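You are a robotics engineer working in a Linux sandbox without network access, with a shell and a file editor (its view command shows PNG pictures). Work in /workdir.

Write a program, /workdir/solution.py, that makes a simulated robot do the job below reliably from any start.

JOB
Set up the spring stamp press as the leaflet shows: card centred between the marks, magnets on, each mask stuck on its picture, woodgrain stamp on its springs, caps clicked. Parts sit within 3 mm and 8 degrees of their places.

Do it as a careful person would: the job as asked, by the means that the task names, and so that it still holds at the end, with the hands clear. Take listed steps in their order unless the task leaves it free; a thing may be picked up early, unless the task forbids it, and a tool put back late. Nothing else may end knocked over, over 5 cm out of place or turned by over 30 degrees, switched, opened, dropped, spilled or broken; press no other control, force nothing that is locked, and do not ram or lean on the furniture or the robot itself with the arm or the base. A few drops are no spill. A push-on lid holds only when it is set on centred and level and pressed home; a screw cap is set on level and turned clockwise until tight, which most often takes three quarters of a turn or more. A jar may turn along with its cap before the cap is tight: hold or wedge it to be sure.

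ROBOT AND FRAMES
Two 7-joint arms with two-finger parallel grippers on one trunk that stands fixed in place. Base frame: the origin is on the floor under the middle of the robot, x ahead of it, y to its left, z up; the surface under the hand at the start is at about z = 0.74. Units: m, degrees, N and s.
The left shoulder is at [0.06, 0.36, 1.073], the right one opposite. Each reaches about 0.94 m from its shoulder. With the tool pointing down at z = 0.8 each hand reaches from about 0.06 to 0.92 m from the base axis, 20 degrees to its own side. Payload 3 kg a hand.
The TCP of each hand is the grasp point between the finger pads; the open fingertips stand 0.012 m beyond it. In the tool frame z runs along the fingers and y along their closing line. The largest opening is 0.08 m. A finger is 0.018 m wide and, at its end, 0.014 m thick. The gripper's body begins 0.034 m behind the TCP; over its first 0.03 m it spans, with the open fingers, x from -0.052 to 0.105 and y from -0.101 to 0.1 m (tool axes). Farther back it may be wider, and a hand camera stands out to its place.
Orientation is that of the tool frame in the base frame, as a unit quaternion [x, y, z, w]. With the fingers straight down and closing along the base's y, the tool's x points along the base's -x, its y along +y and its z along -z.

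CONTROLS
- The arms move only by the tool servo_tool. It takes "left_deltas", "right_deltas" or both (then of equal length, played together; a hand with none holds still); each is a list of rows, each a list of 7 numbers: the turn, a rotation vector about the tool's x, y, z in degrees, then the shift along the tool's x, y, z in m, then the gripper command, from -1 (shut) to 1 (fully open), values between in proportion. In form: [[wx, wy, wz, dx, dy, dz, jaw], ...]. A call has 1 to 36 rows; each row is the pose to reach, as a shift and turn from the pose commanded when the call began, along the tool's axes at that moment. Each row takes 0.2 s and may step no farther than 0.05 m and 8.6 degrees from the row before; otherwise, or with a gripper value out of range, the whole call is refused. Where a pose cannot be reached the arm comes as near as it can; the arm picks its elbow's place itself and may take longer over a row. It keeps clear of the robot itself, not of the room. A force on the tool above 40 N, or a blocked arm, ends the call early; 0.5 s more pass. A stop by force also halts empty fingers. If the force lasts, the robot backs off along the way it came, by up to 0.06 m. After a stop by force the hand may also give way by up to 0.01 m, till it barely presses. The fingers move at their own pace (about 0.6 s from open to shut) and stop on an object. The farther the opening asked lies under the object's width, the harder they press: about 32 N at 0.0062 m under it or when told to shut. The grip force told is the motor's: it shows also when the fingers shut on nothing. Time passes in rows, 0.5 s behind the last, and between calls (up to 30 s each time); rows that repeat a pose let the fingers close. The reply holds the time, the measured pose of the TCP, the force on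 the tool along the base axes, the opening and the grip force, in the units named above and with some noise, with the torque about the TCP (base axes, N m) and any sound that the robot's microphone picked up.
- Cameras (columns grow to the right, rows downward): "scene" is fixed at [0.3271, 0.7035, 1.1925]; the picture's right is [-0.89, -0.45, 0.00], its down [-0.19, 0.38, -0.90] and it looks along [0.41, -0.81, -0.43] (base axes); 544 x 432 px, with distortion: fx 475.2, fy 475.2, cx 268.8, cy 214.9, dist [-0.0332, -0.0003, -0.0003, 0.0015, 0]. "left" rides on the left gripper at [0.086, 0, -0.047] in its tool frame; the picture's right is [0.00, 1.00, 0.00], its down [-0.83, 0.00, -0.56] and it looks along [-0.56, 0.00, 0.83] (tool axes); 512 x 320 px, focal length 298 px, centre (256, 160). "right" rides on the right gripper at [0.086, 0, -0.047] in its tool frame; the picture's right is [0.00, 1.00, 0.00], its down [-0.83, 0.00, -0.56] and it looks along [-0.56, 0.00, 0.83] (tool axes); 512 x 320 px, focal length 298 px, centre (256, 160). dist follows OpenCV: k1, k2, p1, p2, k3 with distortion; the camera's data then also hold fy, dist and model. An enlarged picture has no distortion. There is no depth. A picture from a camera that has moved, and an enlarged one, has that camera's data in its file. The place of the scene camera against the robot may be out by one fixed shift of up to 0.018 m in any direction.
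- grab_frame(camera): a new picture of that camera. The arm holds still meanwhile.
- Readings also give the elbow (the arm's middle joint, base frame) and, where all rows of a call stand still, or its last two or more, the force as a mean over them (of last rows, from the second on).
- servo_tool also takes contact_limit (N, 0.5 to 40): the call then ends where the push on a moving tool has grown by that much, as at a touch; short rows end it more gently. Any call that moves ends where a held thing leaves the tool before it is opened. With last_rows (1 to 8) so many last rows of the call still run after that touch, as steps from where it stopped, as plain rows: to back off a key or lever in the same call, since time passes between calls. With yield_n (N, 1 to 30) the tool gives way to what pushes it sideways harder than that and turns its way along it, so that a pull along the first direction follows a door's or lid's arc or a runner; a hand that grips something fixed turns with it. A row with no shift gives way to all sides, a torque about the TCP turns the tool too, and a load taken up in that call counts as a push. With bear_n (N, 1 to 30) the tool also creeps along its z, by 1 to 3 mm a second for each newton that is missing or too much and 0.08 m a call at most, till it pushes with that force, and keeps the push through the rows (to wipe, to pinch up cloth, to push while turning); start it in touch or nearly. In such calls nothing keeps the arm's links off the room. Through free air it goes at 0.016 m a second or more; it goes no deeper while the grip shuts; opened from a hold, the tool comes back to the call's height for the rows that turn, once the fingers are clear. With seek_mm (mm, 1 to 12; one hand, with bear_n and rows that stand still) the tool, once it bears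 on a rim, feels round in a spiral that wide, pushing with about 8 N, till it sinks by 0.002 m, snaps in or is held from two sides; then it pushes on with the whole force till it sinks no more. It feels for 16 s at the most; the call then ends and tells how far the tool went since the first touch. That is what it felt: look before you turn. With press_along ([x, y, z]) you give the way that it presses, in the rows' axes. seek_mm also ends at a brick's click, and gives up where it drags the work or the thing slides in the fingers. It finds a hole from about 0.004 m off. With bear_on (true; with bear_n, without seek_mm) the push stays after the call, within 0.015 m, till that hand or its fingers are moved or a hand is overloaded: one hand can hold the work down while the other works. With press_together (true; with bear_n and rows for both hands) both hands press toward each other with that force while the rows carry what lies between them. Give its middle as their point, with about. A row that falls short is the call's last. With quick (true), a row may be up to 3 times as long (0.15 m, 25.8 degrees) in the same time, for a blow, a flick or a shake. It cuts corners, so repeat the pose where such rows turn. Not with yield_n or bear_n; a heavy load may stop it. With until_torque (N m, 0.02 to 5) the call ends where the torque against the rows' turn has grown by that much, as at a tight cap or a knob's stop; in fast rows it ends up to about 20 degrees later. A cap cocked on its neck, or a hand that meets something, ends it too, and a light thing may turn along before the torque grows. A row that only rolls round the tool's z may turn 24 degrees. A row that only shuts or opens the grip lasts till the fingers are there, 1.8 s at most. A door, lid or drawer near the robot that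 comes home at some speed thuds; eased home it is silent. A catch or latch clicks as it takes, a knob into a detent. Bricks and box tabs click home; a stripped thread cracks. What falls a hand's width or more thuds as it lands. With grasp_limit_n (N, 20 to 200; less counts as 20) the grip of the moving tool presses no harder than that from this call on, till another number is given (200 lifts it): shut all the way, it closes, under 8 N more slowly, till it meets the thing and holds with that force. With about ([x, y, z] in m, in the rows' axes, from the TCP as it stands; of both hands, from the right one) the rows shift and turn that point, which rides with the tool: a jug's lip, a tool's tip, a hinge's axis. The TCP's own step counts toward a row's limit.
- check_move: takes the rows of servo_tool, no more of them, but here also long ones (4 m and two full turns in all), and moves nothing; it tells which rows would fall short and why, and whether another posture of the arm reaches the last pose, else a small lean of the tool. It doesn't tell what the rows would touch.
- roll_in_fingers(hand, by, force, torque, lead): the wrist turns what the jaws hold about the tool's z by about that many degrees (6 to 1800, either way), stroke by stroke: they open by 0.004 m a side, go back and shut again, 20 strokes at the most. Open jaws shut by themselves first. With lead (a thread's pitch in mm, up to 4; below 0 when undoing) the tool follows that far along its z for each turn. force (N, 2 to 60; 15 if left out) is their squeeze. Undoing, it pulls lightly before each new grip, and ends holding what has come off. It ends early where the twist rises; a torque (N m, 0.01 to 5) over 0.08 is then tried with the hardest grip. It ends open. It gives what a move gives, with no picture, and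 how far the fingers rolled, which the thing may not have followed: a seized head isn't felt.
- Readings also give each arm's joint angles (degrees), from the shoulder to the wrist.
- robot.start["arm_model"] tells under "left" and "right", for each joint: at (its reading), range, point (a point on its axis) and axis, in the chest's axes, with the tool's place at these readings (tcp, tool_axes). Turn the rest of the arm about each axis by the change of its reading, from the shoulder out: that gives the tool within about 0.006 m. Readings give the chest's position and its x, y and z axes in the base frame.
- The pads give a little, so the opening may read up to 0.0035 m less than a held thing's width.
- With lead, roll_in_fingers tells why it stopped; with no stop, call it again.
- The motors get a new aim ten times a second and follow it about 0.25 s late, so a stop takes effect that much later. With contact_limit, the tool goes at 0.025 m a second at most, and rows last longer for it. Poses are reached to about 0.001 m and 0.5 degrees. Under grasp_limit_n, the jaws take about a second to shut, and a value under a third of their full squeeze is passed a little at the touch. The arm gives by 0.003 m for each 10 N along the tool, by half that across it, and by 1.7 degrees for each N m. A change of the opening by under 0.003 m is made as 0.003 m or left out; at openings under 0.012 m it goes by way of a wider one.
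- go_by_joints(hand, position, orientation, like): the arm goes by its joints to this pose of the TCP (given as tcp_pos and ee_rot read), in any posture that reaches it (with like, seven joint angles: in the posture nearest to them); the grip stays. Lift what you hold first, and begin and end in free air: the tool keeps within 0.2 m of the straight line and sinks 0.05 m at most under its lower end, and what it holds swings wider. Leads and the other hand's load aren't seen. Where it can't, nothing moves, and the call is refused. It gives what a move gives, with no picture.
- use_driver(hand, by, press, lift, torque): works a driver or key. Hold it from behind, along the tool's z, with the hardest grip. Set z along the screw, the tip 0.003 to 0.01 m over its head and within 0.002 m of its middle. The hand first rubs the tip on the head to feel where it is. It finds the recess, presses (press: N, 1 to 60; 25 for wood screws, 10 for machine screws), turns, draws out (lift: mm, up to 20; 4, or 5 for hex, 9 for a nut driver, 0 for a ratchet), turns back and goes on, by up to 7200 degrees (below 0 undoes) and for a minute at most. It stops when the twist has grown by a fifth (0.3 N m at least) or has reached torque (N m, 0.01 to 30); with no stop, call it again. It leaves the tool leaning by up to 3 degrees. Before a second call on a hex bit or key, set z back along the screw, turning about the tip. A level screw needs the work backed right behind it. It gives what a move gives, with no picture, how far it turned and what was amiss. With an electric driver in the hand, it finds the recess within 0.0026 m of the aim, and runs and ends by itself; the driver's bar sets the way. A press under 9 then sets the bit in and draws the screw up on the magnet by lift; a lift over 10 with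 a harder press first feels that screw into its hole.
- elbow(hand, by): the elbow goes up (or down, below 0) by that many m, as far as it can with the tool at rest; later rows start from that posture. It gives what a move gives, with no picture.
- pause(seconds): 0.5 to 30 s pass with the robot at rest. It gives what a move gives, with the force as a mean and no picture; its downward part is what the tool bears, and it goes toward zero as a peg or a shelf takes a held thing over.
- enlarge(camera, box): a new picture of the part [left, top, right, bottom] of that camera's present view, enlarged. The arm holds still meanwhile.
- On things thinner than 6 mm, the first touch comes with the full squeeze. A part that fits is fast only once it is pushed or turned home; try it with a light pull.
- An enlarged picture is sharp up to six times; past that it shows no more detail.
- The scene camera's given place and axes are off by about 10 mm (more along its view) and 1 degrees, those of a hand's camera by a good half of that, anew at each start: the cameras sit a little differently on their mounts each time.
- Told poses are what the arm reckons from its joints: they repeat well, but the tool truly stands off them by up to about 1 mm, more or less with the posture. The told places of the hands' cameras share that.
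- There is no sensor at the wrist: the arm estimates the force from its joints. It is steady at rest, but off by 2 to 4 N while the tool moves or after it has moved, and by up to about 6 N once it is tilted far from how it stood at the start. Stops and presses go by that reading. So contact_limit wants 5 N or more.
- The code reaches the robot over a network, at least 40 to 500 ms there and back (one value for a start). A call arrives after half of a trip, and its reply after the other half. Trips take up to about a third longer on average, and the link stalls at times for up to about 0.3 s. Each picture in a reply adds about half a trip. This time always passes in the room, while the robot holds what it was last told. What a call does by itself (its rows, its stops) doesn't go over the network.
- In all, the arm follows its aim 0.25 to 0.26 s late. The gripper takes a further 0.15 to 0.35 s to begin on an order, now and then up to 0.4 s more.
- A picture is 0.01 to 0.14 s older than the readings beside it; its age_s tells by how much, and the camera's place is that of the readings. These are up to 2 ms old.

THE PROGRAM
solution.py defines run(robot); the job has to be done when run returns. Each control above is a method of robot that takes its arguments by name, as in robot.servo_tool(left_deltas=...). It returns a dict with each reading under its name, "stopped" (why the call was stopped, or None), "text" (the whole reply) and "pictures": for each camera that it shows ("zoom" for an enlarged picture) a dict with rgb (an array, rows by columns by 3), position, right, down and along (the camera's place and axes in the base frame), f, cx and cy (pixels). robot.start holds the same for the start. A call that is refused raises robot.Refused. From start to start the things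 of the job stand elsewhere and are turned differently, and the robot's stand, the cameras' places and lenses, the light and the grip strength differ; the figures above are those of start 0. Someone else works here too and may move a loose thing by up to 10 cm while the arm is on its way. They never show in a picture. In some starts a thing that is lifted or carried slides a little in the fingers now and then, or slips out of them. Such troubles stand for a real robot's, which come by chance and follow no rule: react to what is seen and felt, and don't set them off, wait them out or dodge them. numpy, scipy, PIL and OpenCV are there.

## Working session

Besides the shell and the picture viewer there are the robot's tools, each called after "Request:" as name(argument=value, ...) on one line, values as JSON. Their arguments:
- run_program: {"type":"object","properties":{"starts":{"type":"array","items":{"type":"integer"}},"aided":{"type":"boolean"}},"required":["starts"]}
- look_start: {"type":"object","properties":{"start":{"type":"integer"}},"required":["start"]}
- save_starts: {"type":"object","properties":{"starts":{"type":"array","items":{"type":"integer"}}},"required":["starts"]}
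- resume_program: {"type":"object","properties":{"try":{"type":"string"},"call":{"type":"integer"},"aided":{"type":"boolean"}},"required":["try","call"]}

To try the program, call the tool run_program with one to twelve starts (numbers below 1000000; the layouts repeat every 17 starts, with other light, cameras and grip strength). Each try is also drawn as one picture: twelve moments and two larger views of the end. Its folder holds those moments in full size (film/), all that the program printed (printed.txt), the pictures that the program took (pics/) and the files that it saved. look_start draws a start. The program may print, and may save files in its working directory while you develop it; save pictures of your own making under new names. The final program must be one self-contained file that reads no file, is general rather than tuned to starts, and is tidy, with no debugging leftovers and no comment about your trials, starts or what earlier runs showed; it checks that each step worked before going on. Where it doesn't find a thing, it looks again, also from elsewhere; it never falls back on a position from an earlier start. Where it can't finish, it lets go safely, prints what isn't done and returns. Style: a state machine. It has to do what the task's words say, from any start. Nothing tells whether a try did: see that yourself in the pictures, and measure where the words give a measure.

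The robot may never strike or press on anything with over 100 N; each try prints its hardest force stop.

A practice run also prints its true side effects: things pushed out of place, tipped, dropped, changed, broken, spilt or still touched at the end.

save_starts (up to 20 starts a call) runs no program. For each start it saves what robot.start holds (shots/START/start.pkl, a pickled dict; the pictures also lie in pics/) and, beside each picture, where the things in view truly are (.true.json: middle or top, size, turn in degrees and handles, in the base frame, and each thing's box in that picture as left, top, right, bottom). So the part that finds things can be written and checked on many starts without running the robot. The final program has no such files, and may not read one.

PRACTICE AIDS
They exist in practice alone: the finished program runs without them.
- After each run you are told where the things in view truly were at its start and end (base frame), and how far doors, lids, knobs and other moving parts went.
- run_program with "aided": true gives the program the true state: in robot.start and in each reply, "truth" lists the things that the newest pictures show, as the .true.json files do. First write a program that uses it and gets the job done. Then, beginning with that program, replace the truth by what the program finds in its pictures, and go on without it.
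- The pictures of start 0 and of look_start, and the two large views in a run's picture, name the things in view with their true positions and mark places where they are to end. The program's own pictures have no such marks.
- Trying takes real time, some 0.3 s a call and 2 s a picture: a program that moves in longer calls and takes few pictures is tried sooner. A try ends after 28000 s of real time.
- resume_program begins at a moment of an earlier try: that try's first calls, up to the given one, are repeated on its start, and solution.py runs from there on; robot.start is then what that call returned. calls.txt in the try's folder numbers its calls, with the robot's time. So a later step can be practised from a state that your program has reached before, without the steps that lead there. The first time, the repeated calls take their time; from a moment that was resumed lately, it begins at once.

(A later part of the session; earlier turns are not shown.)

```bash
cd /workdir; cat src/55_bench.py; cat x/calm3.py x/g.py x/log.py x/dev.py; nproc; uptime; ls runs | tail -20
```

```text
# ---------------------------------------------------------------- what stands where

class Bench:
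    """The places of the press, of the kit's things and of whatever else stands in the way."""

    def __init__(self):
        self.press = None
        self.middle = np.array([0.66, 0, 0])    # of the kit: where the press stood at first
        self.card = None                # in the press's frame, once it lies there
        self.doubted = False
        self.table = TABLE_ROUGHLY
        self.clutter = np.zeros((0, 3))
        self.bumps = np.zeros((0, 3))   # where the fingertips met something unseen
        self.seen = {}                  # thing: the poses in which it was last seen lying loose
        self.vacated = {"left": [], "right": []}
        self.seated = {}                # step: its thing's pose in the press's frame

    def put_press(self, pose):
        self.press, self.table = pose, pose.p[2] - PLATEN_HEIGHT
        self.sweep(pose, box((-85, 85), (-105, 105), (0, 50)), 12 * MM)

    @property
    def settled_card(self):
        """Where the card will lie in the end: it creeps a little as each mask is pressed on."""
        to_come = set(MASKS) - {step.thing for step in self.seated}
        return self.card.shifted(len(to_come) * mm(0.1, 0.1, 0))

    def press_model(self, view, pose):
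        if self.card is None:
            return bare_press_model(view, pose)
        rim = self.card(CARD.model(view, pose * self.card)[0][0])
        covered = [step.thing for step in self.seated]
        pictures = [(self.card(pieces(mask.outline + mask.place, 4 * MM)), "dark", "line", 0.04)
                    for mask in MASKS if mask not in covered]
        return covered_press_model(view, pose) + [(rim, "white", "edge"), *pictures]

    def confirm_press(self, view):
        """Makes sure from close by that the press has not been moved, and refines its pose.

        After one doubt the press is sought anew, and that finding stands even if little shows here.
        """
        pose, share = fit([view], self.press_model, self.press, "xyzZ", (4, 2, 1.5), 0.7,
                          np.array([1, 1, 0.5, 1]))
        self.doubted = share < 0.45 and not self.doubted
        if self.doubted:
            raise Trouble("the press is no longer where it was")
        if share >= 0.45:
            self.put_press(level((*pose.p[:2], self.press.p[2]), pose.yaw))

    def obstacles(self, without=None):
        """Points of everything in the way; `without` is the place of a thing to leave out."""
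        if self.press is None:
            return self.clutter
        loose = [pose(thing.bulk) for thing, poses in self.seen.items() for pose in poses
                 if without is None or apart(pose.p, without) > 12 * MM]
        seated = [self.press(pose(step.thing.bulk)) for step, pose in self.seated.items()]
        return np.concatenate([self.clutter, self.bumps, self.press(PRESS_BULK), *loose, *seated])

    def sweep(self, pose, corners, margin):
        """Drops from the clutter what lies within a thing that is known in its own right."""
        points = pose.local(self.clutter)
        inside = ((points > corners.min(0) - margin) & (points < corners.max(0) + margin)).all(1)
        self.clutter = self.clutter[~inside]

    def screened(self, view, point):
        """Whether something tall, such as the leaflet, stands between a camera and a point."""
        tall = self.clutter[self.clutter[:, 2] > self.table + 70 * MM] - view.pose.p
        sight = (point - view.pose.p) / norm(point - view.pose.p)
        return (norm(np.cross(tall, sight), axis=1) < 10 * MM).any()

    def spot(self, x, y):
        """The point of the table that lies so far from the middle of the kit."""
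        return np.array([self.middle[0] + x, self.middle[1] + y, self.table])

    def sunk(self, thing, pose):
        """How deep a thing in that pose would lie in the table."""
        return max(self.table - pose(thing.bulk)[:, 2].min(), 0)

    def on_press(self, point):
        return (abs(self.press.local(point)[:2]) < mm(85, 118)).all()

    def is_seated(self, thing, point):
        """Whether something of that kind is already in its place there."""
        return any(type(step.thing) is type(thing) and apart(self.press(pose.p), point) < 14 * MM
                   for step, pose in self.seated.items())

    def note(self, view, things):
        """Takes note of the loose things that a view shows, and forgets those that have gone."""
        for thing in things:
            unseen = [pose for pose in self.seen.get(thing, []) if not thing.is_shown(view, pose)]
            shown = [pose for pose in thing.guesses(view, self.table + 8 * MM)
                     if not self.screened(view, pose.p) and not self.is_seated(thing, pose.p)]
            kept = [old for old in unseen if all(apart(old.p, new.p) > 20 * MM for new in shown)]
            self.seen[thing] = sorted(shown + kept, key=lambda pose: not self.on_press(pose.p))
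            for pose in shown:
                self.sweep(pose, thing.bulk, 15 * MM)

    def expect(self, thing, pose):
        self.seen.setdefault(thing, []).insert(0, pose)

    def forget(self, point):
        self.seen = {thing: [pose for pose in poses if apart(pose.p, point) > 15 * MM]
                     for thing, poses in self.seen.items()}
# dev only: logs the cost of each pat; pats the other masks while the simulator is slow
_std=MaskStep.pat
def _pat(self,arm):
    global SLANT
    robot=arm.robot; out=open('taps.txt','a'); play=Arm.play; costs=[]
    def timed(a,poses,*k,**o):
        r=play(a,poses,*k,**o); costs.append('%s%.0f'%('' if len(poses) in(8,9) and not o else '.',robot.real/max(robot.took,.1))); costs.append('t%.0f o%.0f'%(180-a.pose.tilt,a.jaw*1e3)) if o else 0; return r
    Arm.play=timed
    try:
        for s in [self]+[s for s in arm.bench.seated if isinstance(s,MaskStep)][::-1]+[self]:
            costs.clear(); _std(s,arm); arm.refresh(); c=robot.real/max(robot.took,.1)
            print(SLANT,self.name[:5],s.name[:5],*costs,'=> %.0f'%c,file=out,flush=True)
            if c<6: break
    finally: Arm.play=play
MaskStep.pat=_pat
_run3=run
def run(robot):
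    global SLANT
    SLANT=(0.2,0.4)[int(round(robot.start['pictures']['scene']['f']*10))%2]
    _run3(robot)
GUARD=2000
import os
SAVE=True
def _tap(cls,name,fn):
    old=getattr(cls,name)
    def new(s,*a,**k):
        r=old(s,*a,**k); fn(s,r,*a); return r
    new.__name__=name; setattr(cls,name,new)
TN={'magnet':'knob magnet','spring':'coil','cap':'post cap','card':'card panel','stamp bar':'stamp bar'}
def tru(robot,thing,near):
    T=[t for t in robot.last if TN.get(thing.name,thing.name) in t['name']]
    if not T: return '?'
    t=min(T,key=lambda t:norm(np.array(t['centre'])-near.p)); c=near(mm(0,0,{'magnet':10,'spring':16,'cap':9,'card':-.5,'stamp bar':15.5}.get(thing.name,8)))
    return 'err(%.1f %.1f %.1f y%.1f t%.0f/%.0f)'%(*(c-t['centre'])*1e3,0 if isinstance(thing,Round) else wrap(near.yaw-t['yaw']),near.tilt,t.get('tilt',0))
def final(robot):
    T=lambda n:[level(t['centre'],t['yaw']) for t in robot.T(n)]
    if not T('stamp press') or not T('card panel'): return ''
    P,C=T('stamp press')[0],T('card panel')[0]; e=P.inverse()*C; o='card %.1f/%.0f'%(apart(e.p,(0,0,0))*1e3,e.yaw)
    for m in MASKS:
        for q in T(m.name): e=C.inverse()*q; o+=' %.1f/%.0f'%(apart(e.p,m.place)*1e3,e.yaw) if apart(e.p,m.place)<.1 else ''
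    return o+' mag '+' '.join('%.1f'%(1e3*min(apart(C.local(q.p),mm(42*k,-55*k,0)) for k in (1,-1))) for q in T('magnet'))
def run(robot):
    robot=Rec(robot); out=open('log.txt','w'); os.makedirs('st',exist_ok=True)
    THINGS={t.name:t for t in (CARD,BAR,MAGNET,SPRING,CAP,*MASKS)}
    class P(pickle.Pickler):
        def persistent_id(s,o):
            if o is robot: return ('robot',)
            if isinstance(o,type) and globals().get(o.__name__) is o: return ('class',o.__name__)
            if isinstance(o,(Card,Bar,Round,Mask)): return ('thing',o.name)
    class U(pickle.Unpickler):
        def persistent_load(s,i): return robot if i[0]=='robot' else globals()[i[1]] if i[0]=='class' else THINGS[i[1]]
    RES=globals().get('RESUME')
    if RES:
        import glob; d,robot.start,robot.n,name=U(open(glob.glob('/workdir/runs/%s*/st/%d_*'%RES)[0],'rb')).load()
        J=Job(robot); J.__dict__.update(d)
        fresh={s.name:s for s in leaflet()}
        for s in J.steps: s.__dict__.update({k:v for k,v in fresh[s.name].__dict__.items() if k not in s.__dict__ or k=='grips'})
        for side,a in J.arms.items(): a.__dict__.update({k:v for k,v in Arm(robot,side,J.bench).__dict__.items() if k not in a.__dict__})
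        J.bench.__dict__.update({k:v for k,v in Bench().__dict__.items() if k not in J.bench.__dict__})
    else: J=Job(robot); name='calibrate'
    def save(n):
        if n in('stand_up','begin','find','centre','pick','carry','seat','check_card'):
            with open('st/%d_%s'%(robot.n,n),'wb') as f: P(f).dump(({k:v for k,v in J.__dict__.items() if k!='state'},robot.start,robot.n,n))
    def say(*a): print('%4.0f #%d'%(max(x.reading['clock'] for x in J.arms.values()),robot.n),*a,file=out,flush=True)
    def wrapstate(n):
        old=getattr(Job,n)
        def new(s):
            robot.tag=n+':'+(s.steps[0].name if s.steps else ''); st=s.steps[0] if s.steps else None
            if SAVE: save(n)
            try: r=old(s)
            except Exception as e: say('!!',robot.tag,repr(e)[:200]); raise
            if n=='stand_up': say('STAND',fmt(st.found),st.found.axes[:,2].round(2),robot.now(TN[st.thing.name])[:150],'->',r.__name__)
            if n=='audit': say('AUDIT',[x.name for x in s.steps[:-3]])
            if n=='find': say(robot.tag,fmt(st.found),tru(robot,st.thing,st.found))
            if n=='pick': say('  pick',fmt(st.found),tru(robot,st.thing,st.found),'op',s.arm.read('opening'),'hand yaw %.0f tilt %.0f'%(wrap(s.arm.split(s.arm.pose)[1]),np.degrees(np.arcsin(s.arm.pose.axes[2,0]))*-1),'layover' if getattr(st,'layover',None) else '')
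            if n=='carry' and st.grip: say('  held',fmt(st.grip.pose*s.arm.load[1]),tru(robot,st.thing,s.arm.pose*s.arm.load[1]),'op',s.arm.read('opening'),CONF[0])
            if n=='carry' and not st.grip: say('  held',CONF[0])
            if n=='check_card': CONF[1]='card %s press %s'%(fmt(s.bench.card),fmt(s.bench.press))
            if n=='check_card' and r.__name__!='check': say('  '+CONF[1],'->',r.__name__)
            if n=='check': e=CONF[2]; say('  check',fmt(e),e and tru(robot,st.thing,st.target(s.bench)*e),CONF[1],'->',r.__name__)
            if n in('calibrate','draw_nearer'): say(n,fmt(s.bench.press),robot.now('stamp press'),[round(a.platen*1e3,1) for a in s.arms.values()])
            return r
        new.__name__=n; setattr(Job,n,new)
    for n in 'stand_up audit calibrate draw_nearer begin find pick carry seat check_card check centre recover finish'.split(): wrapstate(n)
    def felt(a,r,goal,*k):
        if robot.tag.startswith('seat') or r>.0015: say('    feel short %.1f'%(r*1e3),a.reading.get('heard',''),a.read('ft_force'))
    _tap(Arm,'feel',felt)
    def played(a,r,*k):
        if r and 'changed by as much' not in r: say('    STOP',r[:200])
        elif a.reading.get('heard') and not robot.tag.endswith('cap'): say('    HEARD',a.reading['heard'])
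    _tap(Arm,'play',played)
    oldc=Bench.confirm_press
    def conf(b,v):
        p=b.press; q,sh=fit([v],b.press_model,p,"xyZ",(4,2,1.5),.7,damping=1); CONF[0]='conf %s %.2f'%(fmt(p.inverse()*q),sh)
        if sh<.6: say('    '+CONF[0])
        oldc(b,v)
    Bench.confirm_press=conf; CONF=['','',None]
    for c in (Step,CardStep): _tap(c,'inspect',lambda s,r,*a:CONF.__setitem__(2,r))
    oldview=Arm.view
    def view(a,p):
        v=oldview(a,p)
        if robot.log and robot.log[-1]['pic'] is p: robot.log[-1].update(mount=(a.mount.p,a.mount.axes),tool=(a.pose.p,a.pose.axes),fingers=v.fingers,press=J.bench.press and (J.bench.press.p,J.bench.press.axes),load=a.load and (a.load[1].p,a.load[1].axes))
        return v
    Arm.view=view
    J.state=getattr(J,name)
    try: globals().get('experiment',lambda J,r,s:J.run())(J,robot,say)
    except TooSlow: say('GUARD')
    except Exception:
        import traceback; say('CRASH',traceback.format_exc()[-900:])
    finally:
        say('END real %.0f'%(time.time()-T0),[s.name for s in J.steps],final(robot)); pickle.dump(dict(log=robot.log,clutter=J.bench.clutter),open('data.pkl','wb'))
import pickle,time
T0=time.time(); GUARD=900
class TooSlow(BaseException): pass
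np.set_printoptions(precision=4,suppress=True,linewidth=200)
def fmt(p): return 'None' if p is None else '(%.1f %.1f %.1f | %.1f t%.1f)'%(*(p.p*1e3),p.yaw,p.tilt)
class Rec:
    def __init__(s,robot): s.r=robot; s.start=robot.start; s.Refused=robot.Refused; s.log=[]; s.tag=''; s.truth={}; s.last=[]; s.n=0; s.clock=robot.start['clock']; s.note(robot.start)
    def note(s,r):
        if r.get('truth'): s.last=r['truth']
        for name in {t['name'] for t in r.get('truth') or []}:
            new=[t for t in r['truth'] if t['name']==name]
            if len(new)>=len(s.truth.get(name,[])): s.truth[name]=new
    def T(s,n): return [t for k,v in s.truth.items() if n in k for t in v]
    def now(s,n): return ' '.join('(%.1f %.1f %.1f y%.1f t%.0f)'%(*np.array(t['centre'])*1e3,t['yaw'],t.get('tilt',0)) for t in s.last if n in t['name'])
    def __getattr__(s,n):
        def f(**k):
            if time.time()-T0>GUARD: raise TooSlow()
            s.n+=1; t=time.time(); r=getattr(s.r,n)(**k); s.note(r); s.real=time.time()-t; s.took=r.get('clock',s.clock)-s.clock; s.clock=r.get('clock',s.clock); s.reply=r
            with open('times.txt','a') as o: o.write('%d %s %s %.1f +%.1f real %.1f\n'%(s.n,s.tag,n,s.clock,s.took,s.real))
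            if 'right_elbow' in r:
                with open('joints.txt','a') as o: o.write('%d %s | %s %s | %s %s\n'%(s.n,s.tag,r['left_elbow'],r['left_joint angles'],r['right_elbow'],r['right_joint angles']))
            for p in (r.get('pictures') or {}).values(): s.log.append(dict(tag=s.tag,side=k.get('camera'),pic=p,truth=r.get('truth')))
            return r
        return f
def rep(a,t):
    r=a.reading; print(t,r['clock'],np.array(a.read('tcp_pos'))*1e3,'F',a.read('ft_force'),'op',a.read('opening'),a.read('grip_force'),(r['stopped'] or '')[:70],r.get('heard',''))
2
 22:14:08 up 5 min,  0 users,  load average: 0.17, 0.19, 0.09
046_start22
046_start26
046_start28
046_start29
046_start30
046_start32
046_start33
046_start7
047_start0
047_start10
047_start11
047_start13
047_start14
047_start16
047_start2
047_start22
047_start26
047_start28
047_start33
047_start5
```

```bash
cd /workdir; for s in 22 33 28 11 14 16 26 13 5; do echo "== $s"; cat runs/047_start$s/taps.txt; grep END runs/047_start$s/log.txt; done
```

```text
== 22
0.4 maple maple .21 .26 t0 o17 6 1 1 1 1 1 1 1 .1 => 1
0.4 beech beech .1 .1 t0 o17 1 1 1 1 1 1 1 1 .1 => 1
0.4 birch birch 20 .23 t0 o17 12 2 2 2 1 2 2 2 .2 => 1
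0.4 small small .1 .1 t0 o9 1 1 1 1 1 1 1 1 .1 => 1
0.4 large large .1 .1 t0 o15 1 1 1 1 1 1 1 1 .1 => 1
 884 #534 END real 1345 [] card 1.0/-1 0.4/-0 0.6/-0 1.2/-0 2.1/1 3.4/1 mag 2.1 1.3
== 33
0.4 maple maple .9 .11 t0 o17 8 9 7 1 2 1 2 2 .1 => 1
0.4 beech beech .17 .17 t0 o17 5 1 1 1 1 1 1 1 .1 => 1
0.4 birch birch 1 .1 .1 t0 o17 1 1 1 1 1 1 1 1 .2 => 1
0.4 small small .32 .22 .23 t0 o9 9 1 1 2 2 2 2 2 .1 => 1
0.4 large large 55 .40 t0 o15 7 1 1 1 1 1 1 1 .1 => 1
 745 #437 END real 1649 [] card 2.2/0 0.7/0 1.1/-1 0.8/0 0.9/0 0.4/-1 mag 0.6 3.1
== 28
0.4 maple maple .16 .19 t5 o17 8 2 2 2 2 2 2 2 .1 => 1
0.4 beech beech .20 .13 t0 o17 5 1 1 1 1 1 1 1 .1 => 1
0.4 birch birch 26 .31 t0 o17 10 13 8 1 1 1 1 1 .1 => 2
0.4 small small .19 .45 .47 t0 o9 15 2 1 1 1 1 1 2 .1 => 1
0.4 large large .17 .22 .38 t0 o15 15 1 1 1 1 2 1 1 .1 => 1
 756 #450 END real 1797 [] card 0.0/-0 1.7/-0 2.0/-0 0.5/-0 0.7/-0 1.9/-1 mag 1.0 1.0
== 11
0.4 maple maple .1 .1 t5 o17 1 1 1 1 1 1 1 1 .1 => 1
0.4 beech beech .29 .21 t0 o17 8 1 1 1 1 1 1 1 .1 => 1
0.4 birch birch 1 .1 t0 o17 1 1 1 1 1 1 1 1 .1 => 1
0.4 small small .24 .40 t0 o9 8 1 1 1 1 1 2 1 .1 => 0
0.4 large large .23 .47 t0 o15 22 2 2 2 2 1 2 1 .1 => 1
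 767 #446 END real 1476 [] card 1.0/-0 0.8/-0 1.5/-1 1.5/-0 0.7/-0 1.2/-1 mag 1.0 0.7
== 14
0.4 maple maple .10 .10 .9 t0 o17 9 8 11 14 12 8 10 9 .19 => 11
0.4 maple maple .12 .12 t0 o17 9 7 10 6 1 2 1 2 .1 => 1
0.4 maple maple .1 .1 t0 o17 2 2 2 2 2 2 2 2 .1 => 1
0.4 beech beech .21 .22 t0 o17 6 1 5 8 1 1 1 1 .1 => 1
0.4 birch birch 1 .1 .1 t0 o17 2 3 2 2 2 2 2 2 .2 => 1
0.4 small small .1 .1 t0 o9 2 1 2 1 1 1 1 2 .1 => 2
0.4 large large 21 .26 t0 o15 21 2 1 1 1 1 1 1 .1 => 1
 812 #470 END real 1794 [] card 2.0/0 1.5/0 1.1/0 0.9/1 1.3/1 0.4/0 mag 2.5 2.5
== 16
0.4 maple maple .11 .14 t0 o17 11 13 11 2 2 1 1 1 .1 => 1
0.4 beech beech .16 .14 t0 o17 8 7 9 1 1 1 1 1 .1 => 1
0.4 birch birch 19 .20 t0 o17 16 11 7 1 1 1 1 1 .1 => 1
0.4 small small .44 .33 t0 o9 6 1 1 1 1 1 1 1 .1 => 1
0.4 large large .1 .1 .1 t0 o15 1 1 1 1 1 1 1 1 .1 => 2
 792 #453 END real 1758 [] card 1.0/0 0.7/0 1.1/-1 1.0/-2 2.8/1 0.9/0 mag 1.0 0.4
== 26
0.2 maple maple .27 .19 .21 t15 o17 9 8 10 6 1 1 1 1 .1 => 1
0.2 beech beech .1 .1 t5 o17 1 1 1 1 1 1 1 1 .1 => 1
0.2 birch birch 1 .1 t0 o17 1 2 1 1 1 1 1 1 .1 => 1
0.2 small small .1 .1 t0 o9 1 1 1 1 1 1 1 1 .1 => 1
 628 #331 END real 2079 ['large acorn mask', 'far spring', 'near spring', 'stamp bar', 'far cap', 'near cap'] card 1.0/-0 0.8/1 0.6/-0 0.5/-0 1.1/-0 mag 0.7 2.3
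== 13
0.2 maple maple .1 .1 t0 o17 1 1 1 1 1 1 1 1 .1 => 1
0.2 beech beech .22 .19 .20 t0 o17 26 39 22 22 18 43 46 20 .21 => 17
 532 #249 END real 2057 ['beech mask', 'birch mask', 'small acorn mask', 'large acorn mask', 'far spring', 'near spring', 'stamp bar', 'far cap', 'near cap'] card 1.0/-0 1.6/-1 2.6/-0 mag 0.6 0.6
== 5
0.2 maple maple .15 .19 t0 o17 12 17 9 9 8 11 9 5 .1 => 1
0.2 beech beech .24 .22 t0 o17 9 2 2 2 2 2 2 2 .2 => 1
0.2 birch birch 1 .1 .1 t0 o17 1 1 1 1 1 1 1 1 .1 => 1
0.2 small small .1 .1 t0 o9 1 2 2 2 2 2 1 1 .1 => 1
 557 #323 END real 2147 ['large acorn mask', 'far spring', 'near spring', 'stamp bar', 'far cap', 'near cap'] card 0.0/0 1.5/0 1.1/-1 1.5/-1 1.2/0 0.6/0 mag 0.5 2.0
```

```bash
cd /workdir; for s in 33 14 16; do echo "== $s"; grep -E "check|AUDIT|centre|calibrate|held" runs/047_start$s/log.txt | cut -c1-175 | head -24; done
```

```text
== 33
 104 #54 calibrate (660.5 44.3 755.7 | -91.9 t0.0) (661.0 43.0 773.0 y-92.0 t0) [np.float64(755.7), np.float64(754.6)]
 134 #68   held conf (-0.1 0.7 0.0 | 0.0 t0.0) 1.00
 148 #75   card (-1.2 7.3 1.0 | 5.1 t0.0) press (660.3 44.3 755.7 | -91.9 t0.0) -> centre
 165 #86   check (0.8 -0.1 0.0 | 0.1 t0.0) err(0.1 0.5 0.2 y0.2 t0/0) card (0.3 -0.6 1.0 | 0.1 t0.0) press (660.3 44.4 755.7 | -91.9 t0.0) -> begin
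 194 #102   held (0.2 0.5 -0.7 | -0.3 t0.2) err(-0.5 -0.5 -2.0 y0.0 t0/0) op 0.0122 conf (-0.3 -0.1 0.0 | 0.1 t0.0) 0.93
 206 #111   check (-1.3 -1.1 0.0 | 0.0 t0.0) err(-1.1 0.0 -0.4 y0.0 t0/0) card (0.2 -0.7 1.0 | 0.1 t0.0) press (659.9 43.0 754.6 | -91.9 t0.0) -> begin
 225 #123   held (-0.9 -0.1 -0.2 | -0.3 t0.0) err(-0.5 -0.1 -2.5 y0.0 t0/0) op 0.0119 conf (-0.0 -0.5 0.0 | -0.1 t0.0) 0.81
 236 #131   check (-0.5 0.4 0.0 | -0.0 t0.0) err(-0.3 0.5 -1.4 y0.0 t0/0) card (0.2 -0.7 1.0 | 0.1 t0.0) press (659.7 42.9 754.6 | -91.9 t0.0) -> begin
 260 #146   held (-0.3 0.0 -0.9 | 0.7 t0.2) err(-0.2 1.6 -1.2 y0.7 t0/0) op 0.0112 conf (0.6 -0.1 0.0 | -0.1 t0.0) 0.92
 300 #168   check (0.1 -0.7 0.0 | -0.3 t0.0) err(0.5 1.5 0.3 y-0.1 t0/0) card (0.4 -0.8 1.0 | 0.1 t0.0) press (660.6 44.2 755.7 | -91.9 t0.0) -> begin
 318 #180   held (0.2 0.2 1.1 | 0.6 t0.3) err(0.8 1.1 -0.6 y1.0 t0/0) op 0.0115 conf (0.1 -0.1 0.0 | -0.0 t0.0) 0.95
 358 #202   check (-0.2 -0.9 0.0 | -0.4 t0.0) err(0.7 0.9 0.3 y0.7 t0/0) card (0.1 -0.9 1.0 | 0.1 t0.0) press (660.5 44.2 755.7 | -91.9 t0.0) -> begin
 378 #214   held (-0.5 -0.4 -0.4 | 0.1 t0.2) err(-0.4 1.0 -0.5 y0.4 t0/0) op 0.0007 conf (-1.0 0.2 0.0 | -0.0 t0.0) 0.88
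 419 #237   check (0.4 -0.2 0.0 | -0.2 t0.0) err(-0.3 1.1 0.3 y0.1 t0/0) card (-0.2 -1.5 1.0 | 0.2 t0.0) press (660.6 44.3 755.7 | -91.9 t0.0) -> begin
 439 #251   held (-0.3 0.0 -0.2 | 0.1 t0.1) err(0.0 0.8 -0.5 y0.3 t0/0) op 0.0007 conf (-0.6 -0.0 0.0 | -0.1 t0.0) 1.00
 479 #273   check (0.6 0.1 0.0 | -0.8 t0.0) err(0.4 1.6 0.3 y-0.5 t0/0) card (-0.2 -1.3 1.0 | 0.2 t0.0) press (660.5 44.3 755.7 | -91.9 t0.0) -> begin
 496 #285   held (0.5 -0.1 -0.4 | -0.1 t0.2) err(0.4 0.4 -1.6 y0.9 t0/0) op 0.0112 conf (0.7 -0.0 0.0 | -0.1 t0.0) 0.87
 537 #306   check (-0.4 -0.2 0.0 | -0.3 t0.0) err(0.1 1.0 0.3 y0.9 t0/0) card (-0.3 -1.4 1.0 | 0.1 t0.0) press (660.4 43.9 755.7 | -91.9 t0.0) -> begin
 566 #321   held (-0.5 -0.2 -0.0 | 0.2 t0.4) err(-0.1 -0.3 -1.7 y0.0 t0/0) op 0.0137 conf (0.2 -0.1 0.0 | -0.0 t0.0) 1.00
 581 #331   check (0.0 0.0 0.0 | 0.0 t0.0) err(0.0 -0.1 -1.4 y0.0 t0/0) card (-0.5 -1.3 1.0 | 0.0 t0.0) press (660.1 43.3 754.6 | -91.9 t0.0) -> begin
 601 #342   held (-0.3 0.1 0.0 | -0.1 t0.1) err(-0.2 0.0 -2.5 y0.0 t0/0) op 0.0137 conf (-0.1 -0.3 0.0 | 0.1 t0.0) 0.97
 616 #352   check (0.0 0.0 0.0 | 0.0 t0.0) err(-0.7 0.4 -1.4 y0.0 t0/0) card (-0.5 -1.4 1.0 | 0.0 t0.0) press (660.2 43.1 754.6 | -91.9 t0.0) -> begin
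 636 #370 AUDIT []
 653 #381   held (-1.5 1.9 -1.8 | -0.5 t0.2) err(1.7 1.4 -3.7 y-0.3 t0/0) op 0.0292 conf (0.2 0.1 0.0 | -0.0 t0.0) 0.80
== 14
 104 #54 calibrate (636.0 -21.5 756.2 | -88.4 t0.0) (636.0 -22.0 773.0 y-88.0 t0) [np.float64(756.2), np.float64(755.2)]
 133 #68   held conf (-0.4 0.8 0.0 | 0.0 t0.0) 1.00
 148 #75   card (1.7 8.0 1.0 | 4.0 t0.0) press (635.9 -21.3 756.2 | -88.3 t0.0) -> centre
 164 #85   check (0.5 0.5 0.0 | 0.7 t0.0) err(0.5 -0.0 0.7 y0.4 t0/0) card (-0.0 0.0 1.0 | 0.7 t0.0) press (636.0 -21.5 756.2 | -88.3 t0.0) -> begin
 191 #102   held (-0.2 0.3 0.1 | 0.1 t0.1) err(-0.7 -0.1 -1.2 y0.0 t0/0) op 0.0122 conf (0.6 -0.0 0.0 | 0.2 t0.0) 0.96
 202 #110   check (-0.5 -0.4 0.0 | -0.0 t0.0) err(-0.7 1.0 -0.8 y0.0 t0/0) card (-0.2 0.1 1.0 | 0.7 t0.0) press (636.0 -21.4 755.2 | -88.3 t0.0) -> begin
 220 #122   held (-0.4 -0.2 -0.3 | 0.1 t0.2) err(-0.6 -0.3 -2.2 y0.0 t0/0) op 0.0122 conf (0.4 -1.0 0.0 | -0.1 t0.0) 0.83
 231 #131   check (-1.2 -0.5 0.0 | -0.0 t0.0) err(-0.3 0.5 -0.8 y0.0 t0/0) card (-0.2 0.1 1.0 | 0.7 t0.0) press (635.9 -21.1 755.2 | -88.3 t0.0) -> begin
 255 #145   held (-0.9 0.0 -0.1 | 0.5 t0.4) err(0.6 0.9 0.3 y0.7 t0/0) op 0.0115 conf (-0.0 -0.5 0.0 | 0.0 t0.0) 0.95
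 320 #179   check (-0.2 -2.0 0.0 | -0.8 t0.0) err(-0.2 1.3 0.8 y-0.1 t0/0) card (-0.8 0.1 1.0 | 1.0 t0.0) press (636.0 -21.5 756.2 | -88.3 t0.0) -> pick
 332 #187   held (-0.7 -0.1 0.4 | 0.3 t0.1) err(-0.2 0.9 -0.8 y-0.3 t0/0) op 0.0115 conf (0.0 -0.4 0.0 | -0.0 t0.0) 0.96
 371 #208   check (0.2 1.2 0.0 | -0.4 t0.0) err(0.0 0.5 0.8 y0.2 t0/0) card (-0.5 -0.8 1.0 | 0.9 t0.0) press (635.9 -21.6 756.2 | -88.3 t0.0) -> begin
 388 #219   held (-0.3 0.3 1.3 | 0.6 t0.3) err(-0.1 0.8 0.5 y1.0 t0/0) op 0.0115 conf (-0.4 -0.2 0.0 | -0.0 t0.0) 1.00
 428 #240   check (-0.4 -0.0 0.0 | 0.3 t0.0) err(-0.3 0.3 0.8 y1.0 t0/0) card (-0.2 -0.6 1.0 | 1.1 t0.0) press (635.9 -21.7 756.2 | -88.3 t0.0) -> begin
 450 #254   held (0.3 0.1 -0.6 | -0.1 t0.2) err(0.2 0.4 -1.4 y-0.2 t0/0) op 0.0006 conf (-1.1 0.8 0.0 | 0.1 t0.0) 0.90
 490 #276   check (-0.5 -0.1 0.0 | 0.3 t0.0) err(-0.5 -0.1 0.8 y0.1 t0/0) card (-0.1 -0.8 1.0 | 1.1 t0.0) press (635.8 -21.9 756.2 | -88.3 t0.0) -> begin
 508 #288   held (0.6 -0.2 0.3 | -0.1 t0.3) err(0.4 -0.1 -0.2 y-0.4 t0/0) op 0.0006 conf (-1.2 1.0 0.0 | -0.0 t0.0) 1.00
 547 #309   check (-0.9 0.3 0.0 | 4.8 t0.0) err(-1.6 1.1 0.8 y4.4 t0/0) card (-0.4 -0.9 1.0 | 1.0 t0.0) press (635.8 -21.6 756.2 | -88.3 t0.0) -> begin
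 565 #321   held (-0.3 -0.3 -2.1 | 0.0 t0.1) err(0.8 0.2 0.3 y0.8 t0/0) op 0.0115 conf (0.1 0.1 0.0 | 0.0 t0.0) 0.94
 606 #343   check (-0.3 -0.1 0.0 | 0.4 t0.0) err(0.2 -0.2 0.8 y0.9 t0/0) card (-0.3 -1.5 1.0 | 0.8 t0.0) press (636.0 -22.0 756.2 | -88.3 t0.0) -> begin
 634 #357   held (0.7 -0.0 0.5 | -0.1 t0.2) err(0.2 0.8 -0.5 y0.0 t0/0) op 0.0134 conf (-0.1 -0.1 0.0 | 0.1 t0.0) 0.85
 650 #366   check (0.0 0.0 0.0 | -0.0 t0.0) err(-0.1 0.6 -0.8 y0.0 t0/0) card (-0.4 -1.5 1.0 | 0.8 t0.0) press (636.0 -21.3 755.2 | -88.3 t0.0) -> begin
 669 #378   held (-0.1 -0.2 -0.1 | 0.0 t0.3) err(0.5 0.3 -0.9 y0.0 t0/0) op 0.0134 conf (-0.1 0.0 0.0 | -0.1 t0.0) 0.94
 683 #387   check (0.0 0.0 0.0 | -0.0 t0.0) err(0.1 -0.3 -0.8 y0.0 t0/0) card (-0.4 -1.5 1.0 | 0.8 t0.0) press (636.0 -21.3 755.2 | -88.3 t0.0) -> begin
== 16
 107 #54 calibrate (660.4 42.6 756.1 | -92.0 t0.0) (661.0 43.0 773.0 y-92.0 t0) [np.float64(756.1), np.float64(755.4)]
 137 #68   held conf (0.2 -0.5 0.0 | 0.0 t0.0) 1.00
 152 #75   card (1.4 6.1 1.0 | 5.5 t0.0) press (660.3 42.6 756.1 | -92.0 t0.0) -> centre
 168 #86   check (0.5 0.6 0.0 | 0.6 t0.0) err(-0.1 -0.8 0.6 y-0.4 t0/0) card (-0.0 0.1 1.0 | 0.6 t0.0) press (660.3 42.6 756.1 | -92.0 t0.0) -> begin
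 197 #102   held (0.3 0.1 1.3 | -0.1 t0.1) err(-0.6 -1.2 -0.5 y0.0 t0/1) op 0.012 conf (-0.3 -0.6 0.0 | -0.1 t0.0) 0.98
 209 #111   check (-1.9 -2.1 0.0 | -0.0 t0.0) err(-1.7 0.0 0.4 y0.0 t0/0) card (0.1 0.1 1.0 | 0.5 t0.0) press (659.7 43.2 755.4 | -92.1 t0.0) -> pick
 223 #119   held (0.1 0.0 -1.2 | -0.0 t0.2) err(-0.6 -1.6 -0.1 y0.0 t0/1) op 0.012 conf (-1.3 -3.0 0.0 | -0.4 t0.0) 0.94
 234 #127   check (-1.0 -1.5 0.0 | 0.0 t0.0) err(-1.4 -0.2 -0.6 y0.0 t0/0) card (-1.5 -0.2 1.0 | 0.2 t0.0) press (657.2 42.9 755.4 | -92.4 t0.0) -> begin
 253 #138   held (-0.6 -0.5 -0.5 | 0.2 t0.3) err(-1.0 -0.3 -1.0 y0.0 t0/0) op 0.0118 conf (0.0 -0.2 0.0 | -0.1 t0.0) 0.86
 264 #147   check (-0.4 0.3 0.0 | 0.0 t0.0) err(-0.8 0.3 -0.6 y0.0 t0/0) card (-1.6 -0.2 1.0 | 0.2 t0.0) press (657.1 42.8 755.4 | -92.4 t0.0) -> begin
 290 #163   held (-0.6 -0.0 -0.9 | 0.6 t0.0) err(-0.2 -0.3 0.6 y0.2 t0/0) op 0.0115 conf (0.2 -0.2 0.0 | -0.1 t0.0) 0.84
 331 #185   check (-0.3 0.3 0.0 | -0.4 t0.0) err(-0.8 -0.0 0.7 y-0.4 t0/0) card (-1.5 -0.3 1.0 | 0.3 t0.0) press (657.8 42.5 756.1 | -92.3 t0.0) -> begin
 349 #197   held (-0.3 0.1 0.2 | 0.1 t0.2) err(1.3 -0.1 -0.8 y0.4 t0/0) op 0.0115 conf (0.3 0.0 0.0 | -0.1 t0.0) 0.96
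 390 #219   check (-0.3 -0.4 0.0 | 0.1 t0.0) err(0.3 -0.2 0.7 y1.1 t0/0) card (-1.6 -0.1 1.0 | 0.3 t0.0) press (657.8 42.4 756.1 | -92.3 t0.0) -> begin
 412 #233   held (0.5 -0.5 -0.7 | 1.6 t0.3) err(-0.4 0.2 0.6 y1.3 t0/0) op 0.0005 conf (0.1 0.0 0.0 | -0.0 t0.0) 0.98
 453 #254   check (-0.3 -0.7 0.0 | 0.1 t0.0) err(-0.2 -0.8 0.7 y2.1 t0/0) card (-1.6 -0.2 1.0 | 0.3 t0.0) press (657.6 42.4 756.1 | -92.3 t0.0) -> begin
 471 #265   held (-0.0 0.1 0.0 | -0.0 t0.1) err(0.4 0.0 0.2 y-0.0 t0/0) op 0.0002 conf (-0.1 0.2 0.0 | -0.1 t0.0) 1.00
 512 #287   check (-0.3 0.5 0.0 | 0.1 t0.0) err(-1.3 0.6 0.7 y-0.8 t0/0) card (-1.2 0.1 1.0 | 0.3 t0.0) press (657.8 42.4 756.1 | -92.3 t0.0) -> begin
 535 #301   held (-0.3 -0.1 -0.3 | 0.2 t0.3) err(-0.4 -1.2 0.4 y0.8 t0/1) op 0.0005 conf (-0.1 0.3 0.0 | -0.1 t0.0) 0.97
 577 #323   check (-0.1 0.1 0.0 | 1.3 t0.0) err(-0.7 -0.0 0.7 y1.4 t0/0) card (-1.3 0.3 1.0 | 0.4 t0.0) press (657.8 42.3 756.1 | -92.3 t0.0) -> begin
 610 #340   held (0.2 -0.1 0.2 | -0.1 t0.1) err(0.1 0.2 0.3 y0.0 t0/0) op 0.0134 conf (-0.3 -0.8 0.0 | -0.1 t0.0) 1.00
 625 #349   check (0.0 0.0 0.0 | 0.0 t0.0) err(-0.0 -0.4 -0.6 y0.0 t0/0) card (-1.2 0.2 1.0 | 0.3 t0.0) press (657.1 42.8 755.4 | -92.4 t0.0) -> begin
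 647 #361   held (-0.6 0.6 0.2 | -0.1 t0.1) err(-1.0 -0.1 -0.8 y0.0 t0/0) op 0.0137 conf (-0.3 0.0 0.0 | 0.0 t0.0) 0.96
 663 #371   check (0.0 0.0 0.0 | -0.0 t0.0) err(-1.7 -0.1 -0.6 y0.0 t0/0) card (-1.2 0.2 1.0 | 0.3 t0.0) press (657.2 42.8 755.4 | -92.4 t0.0) -> begin
```

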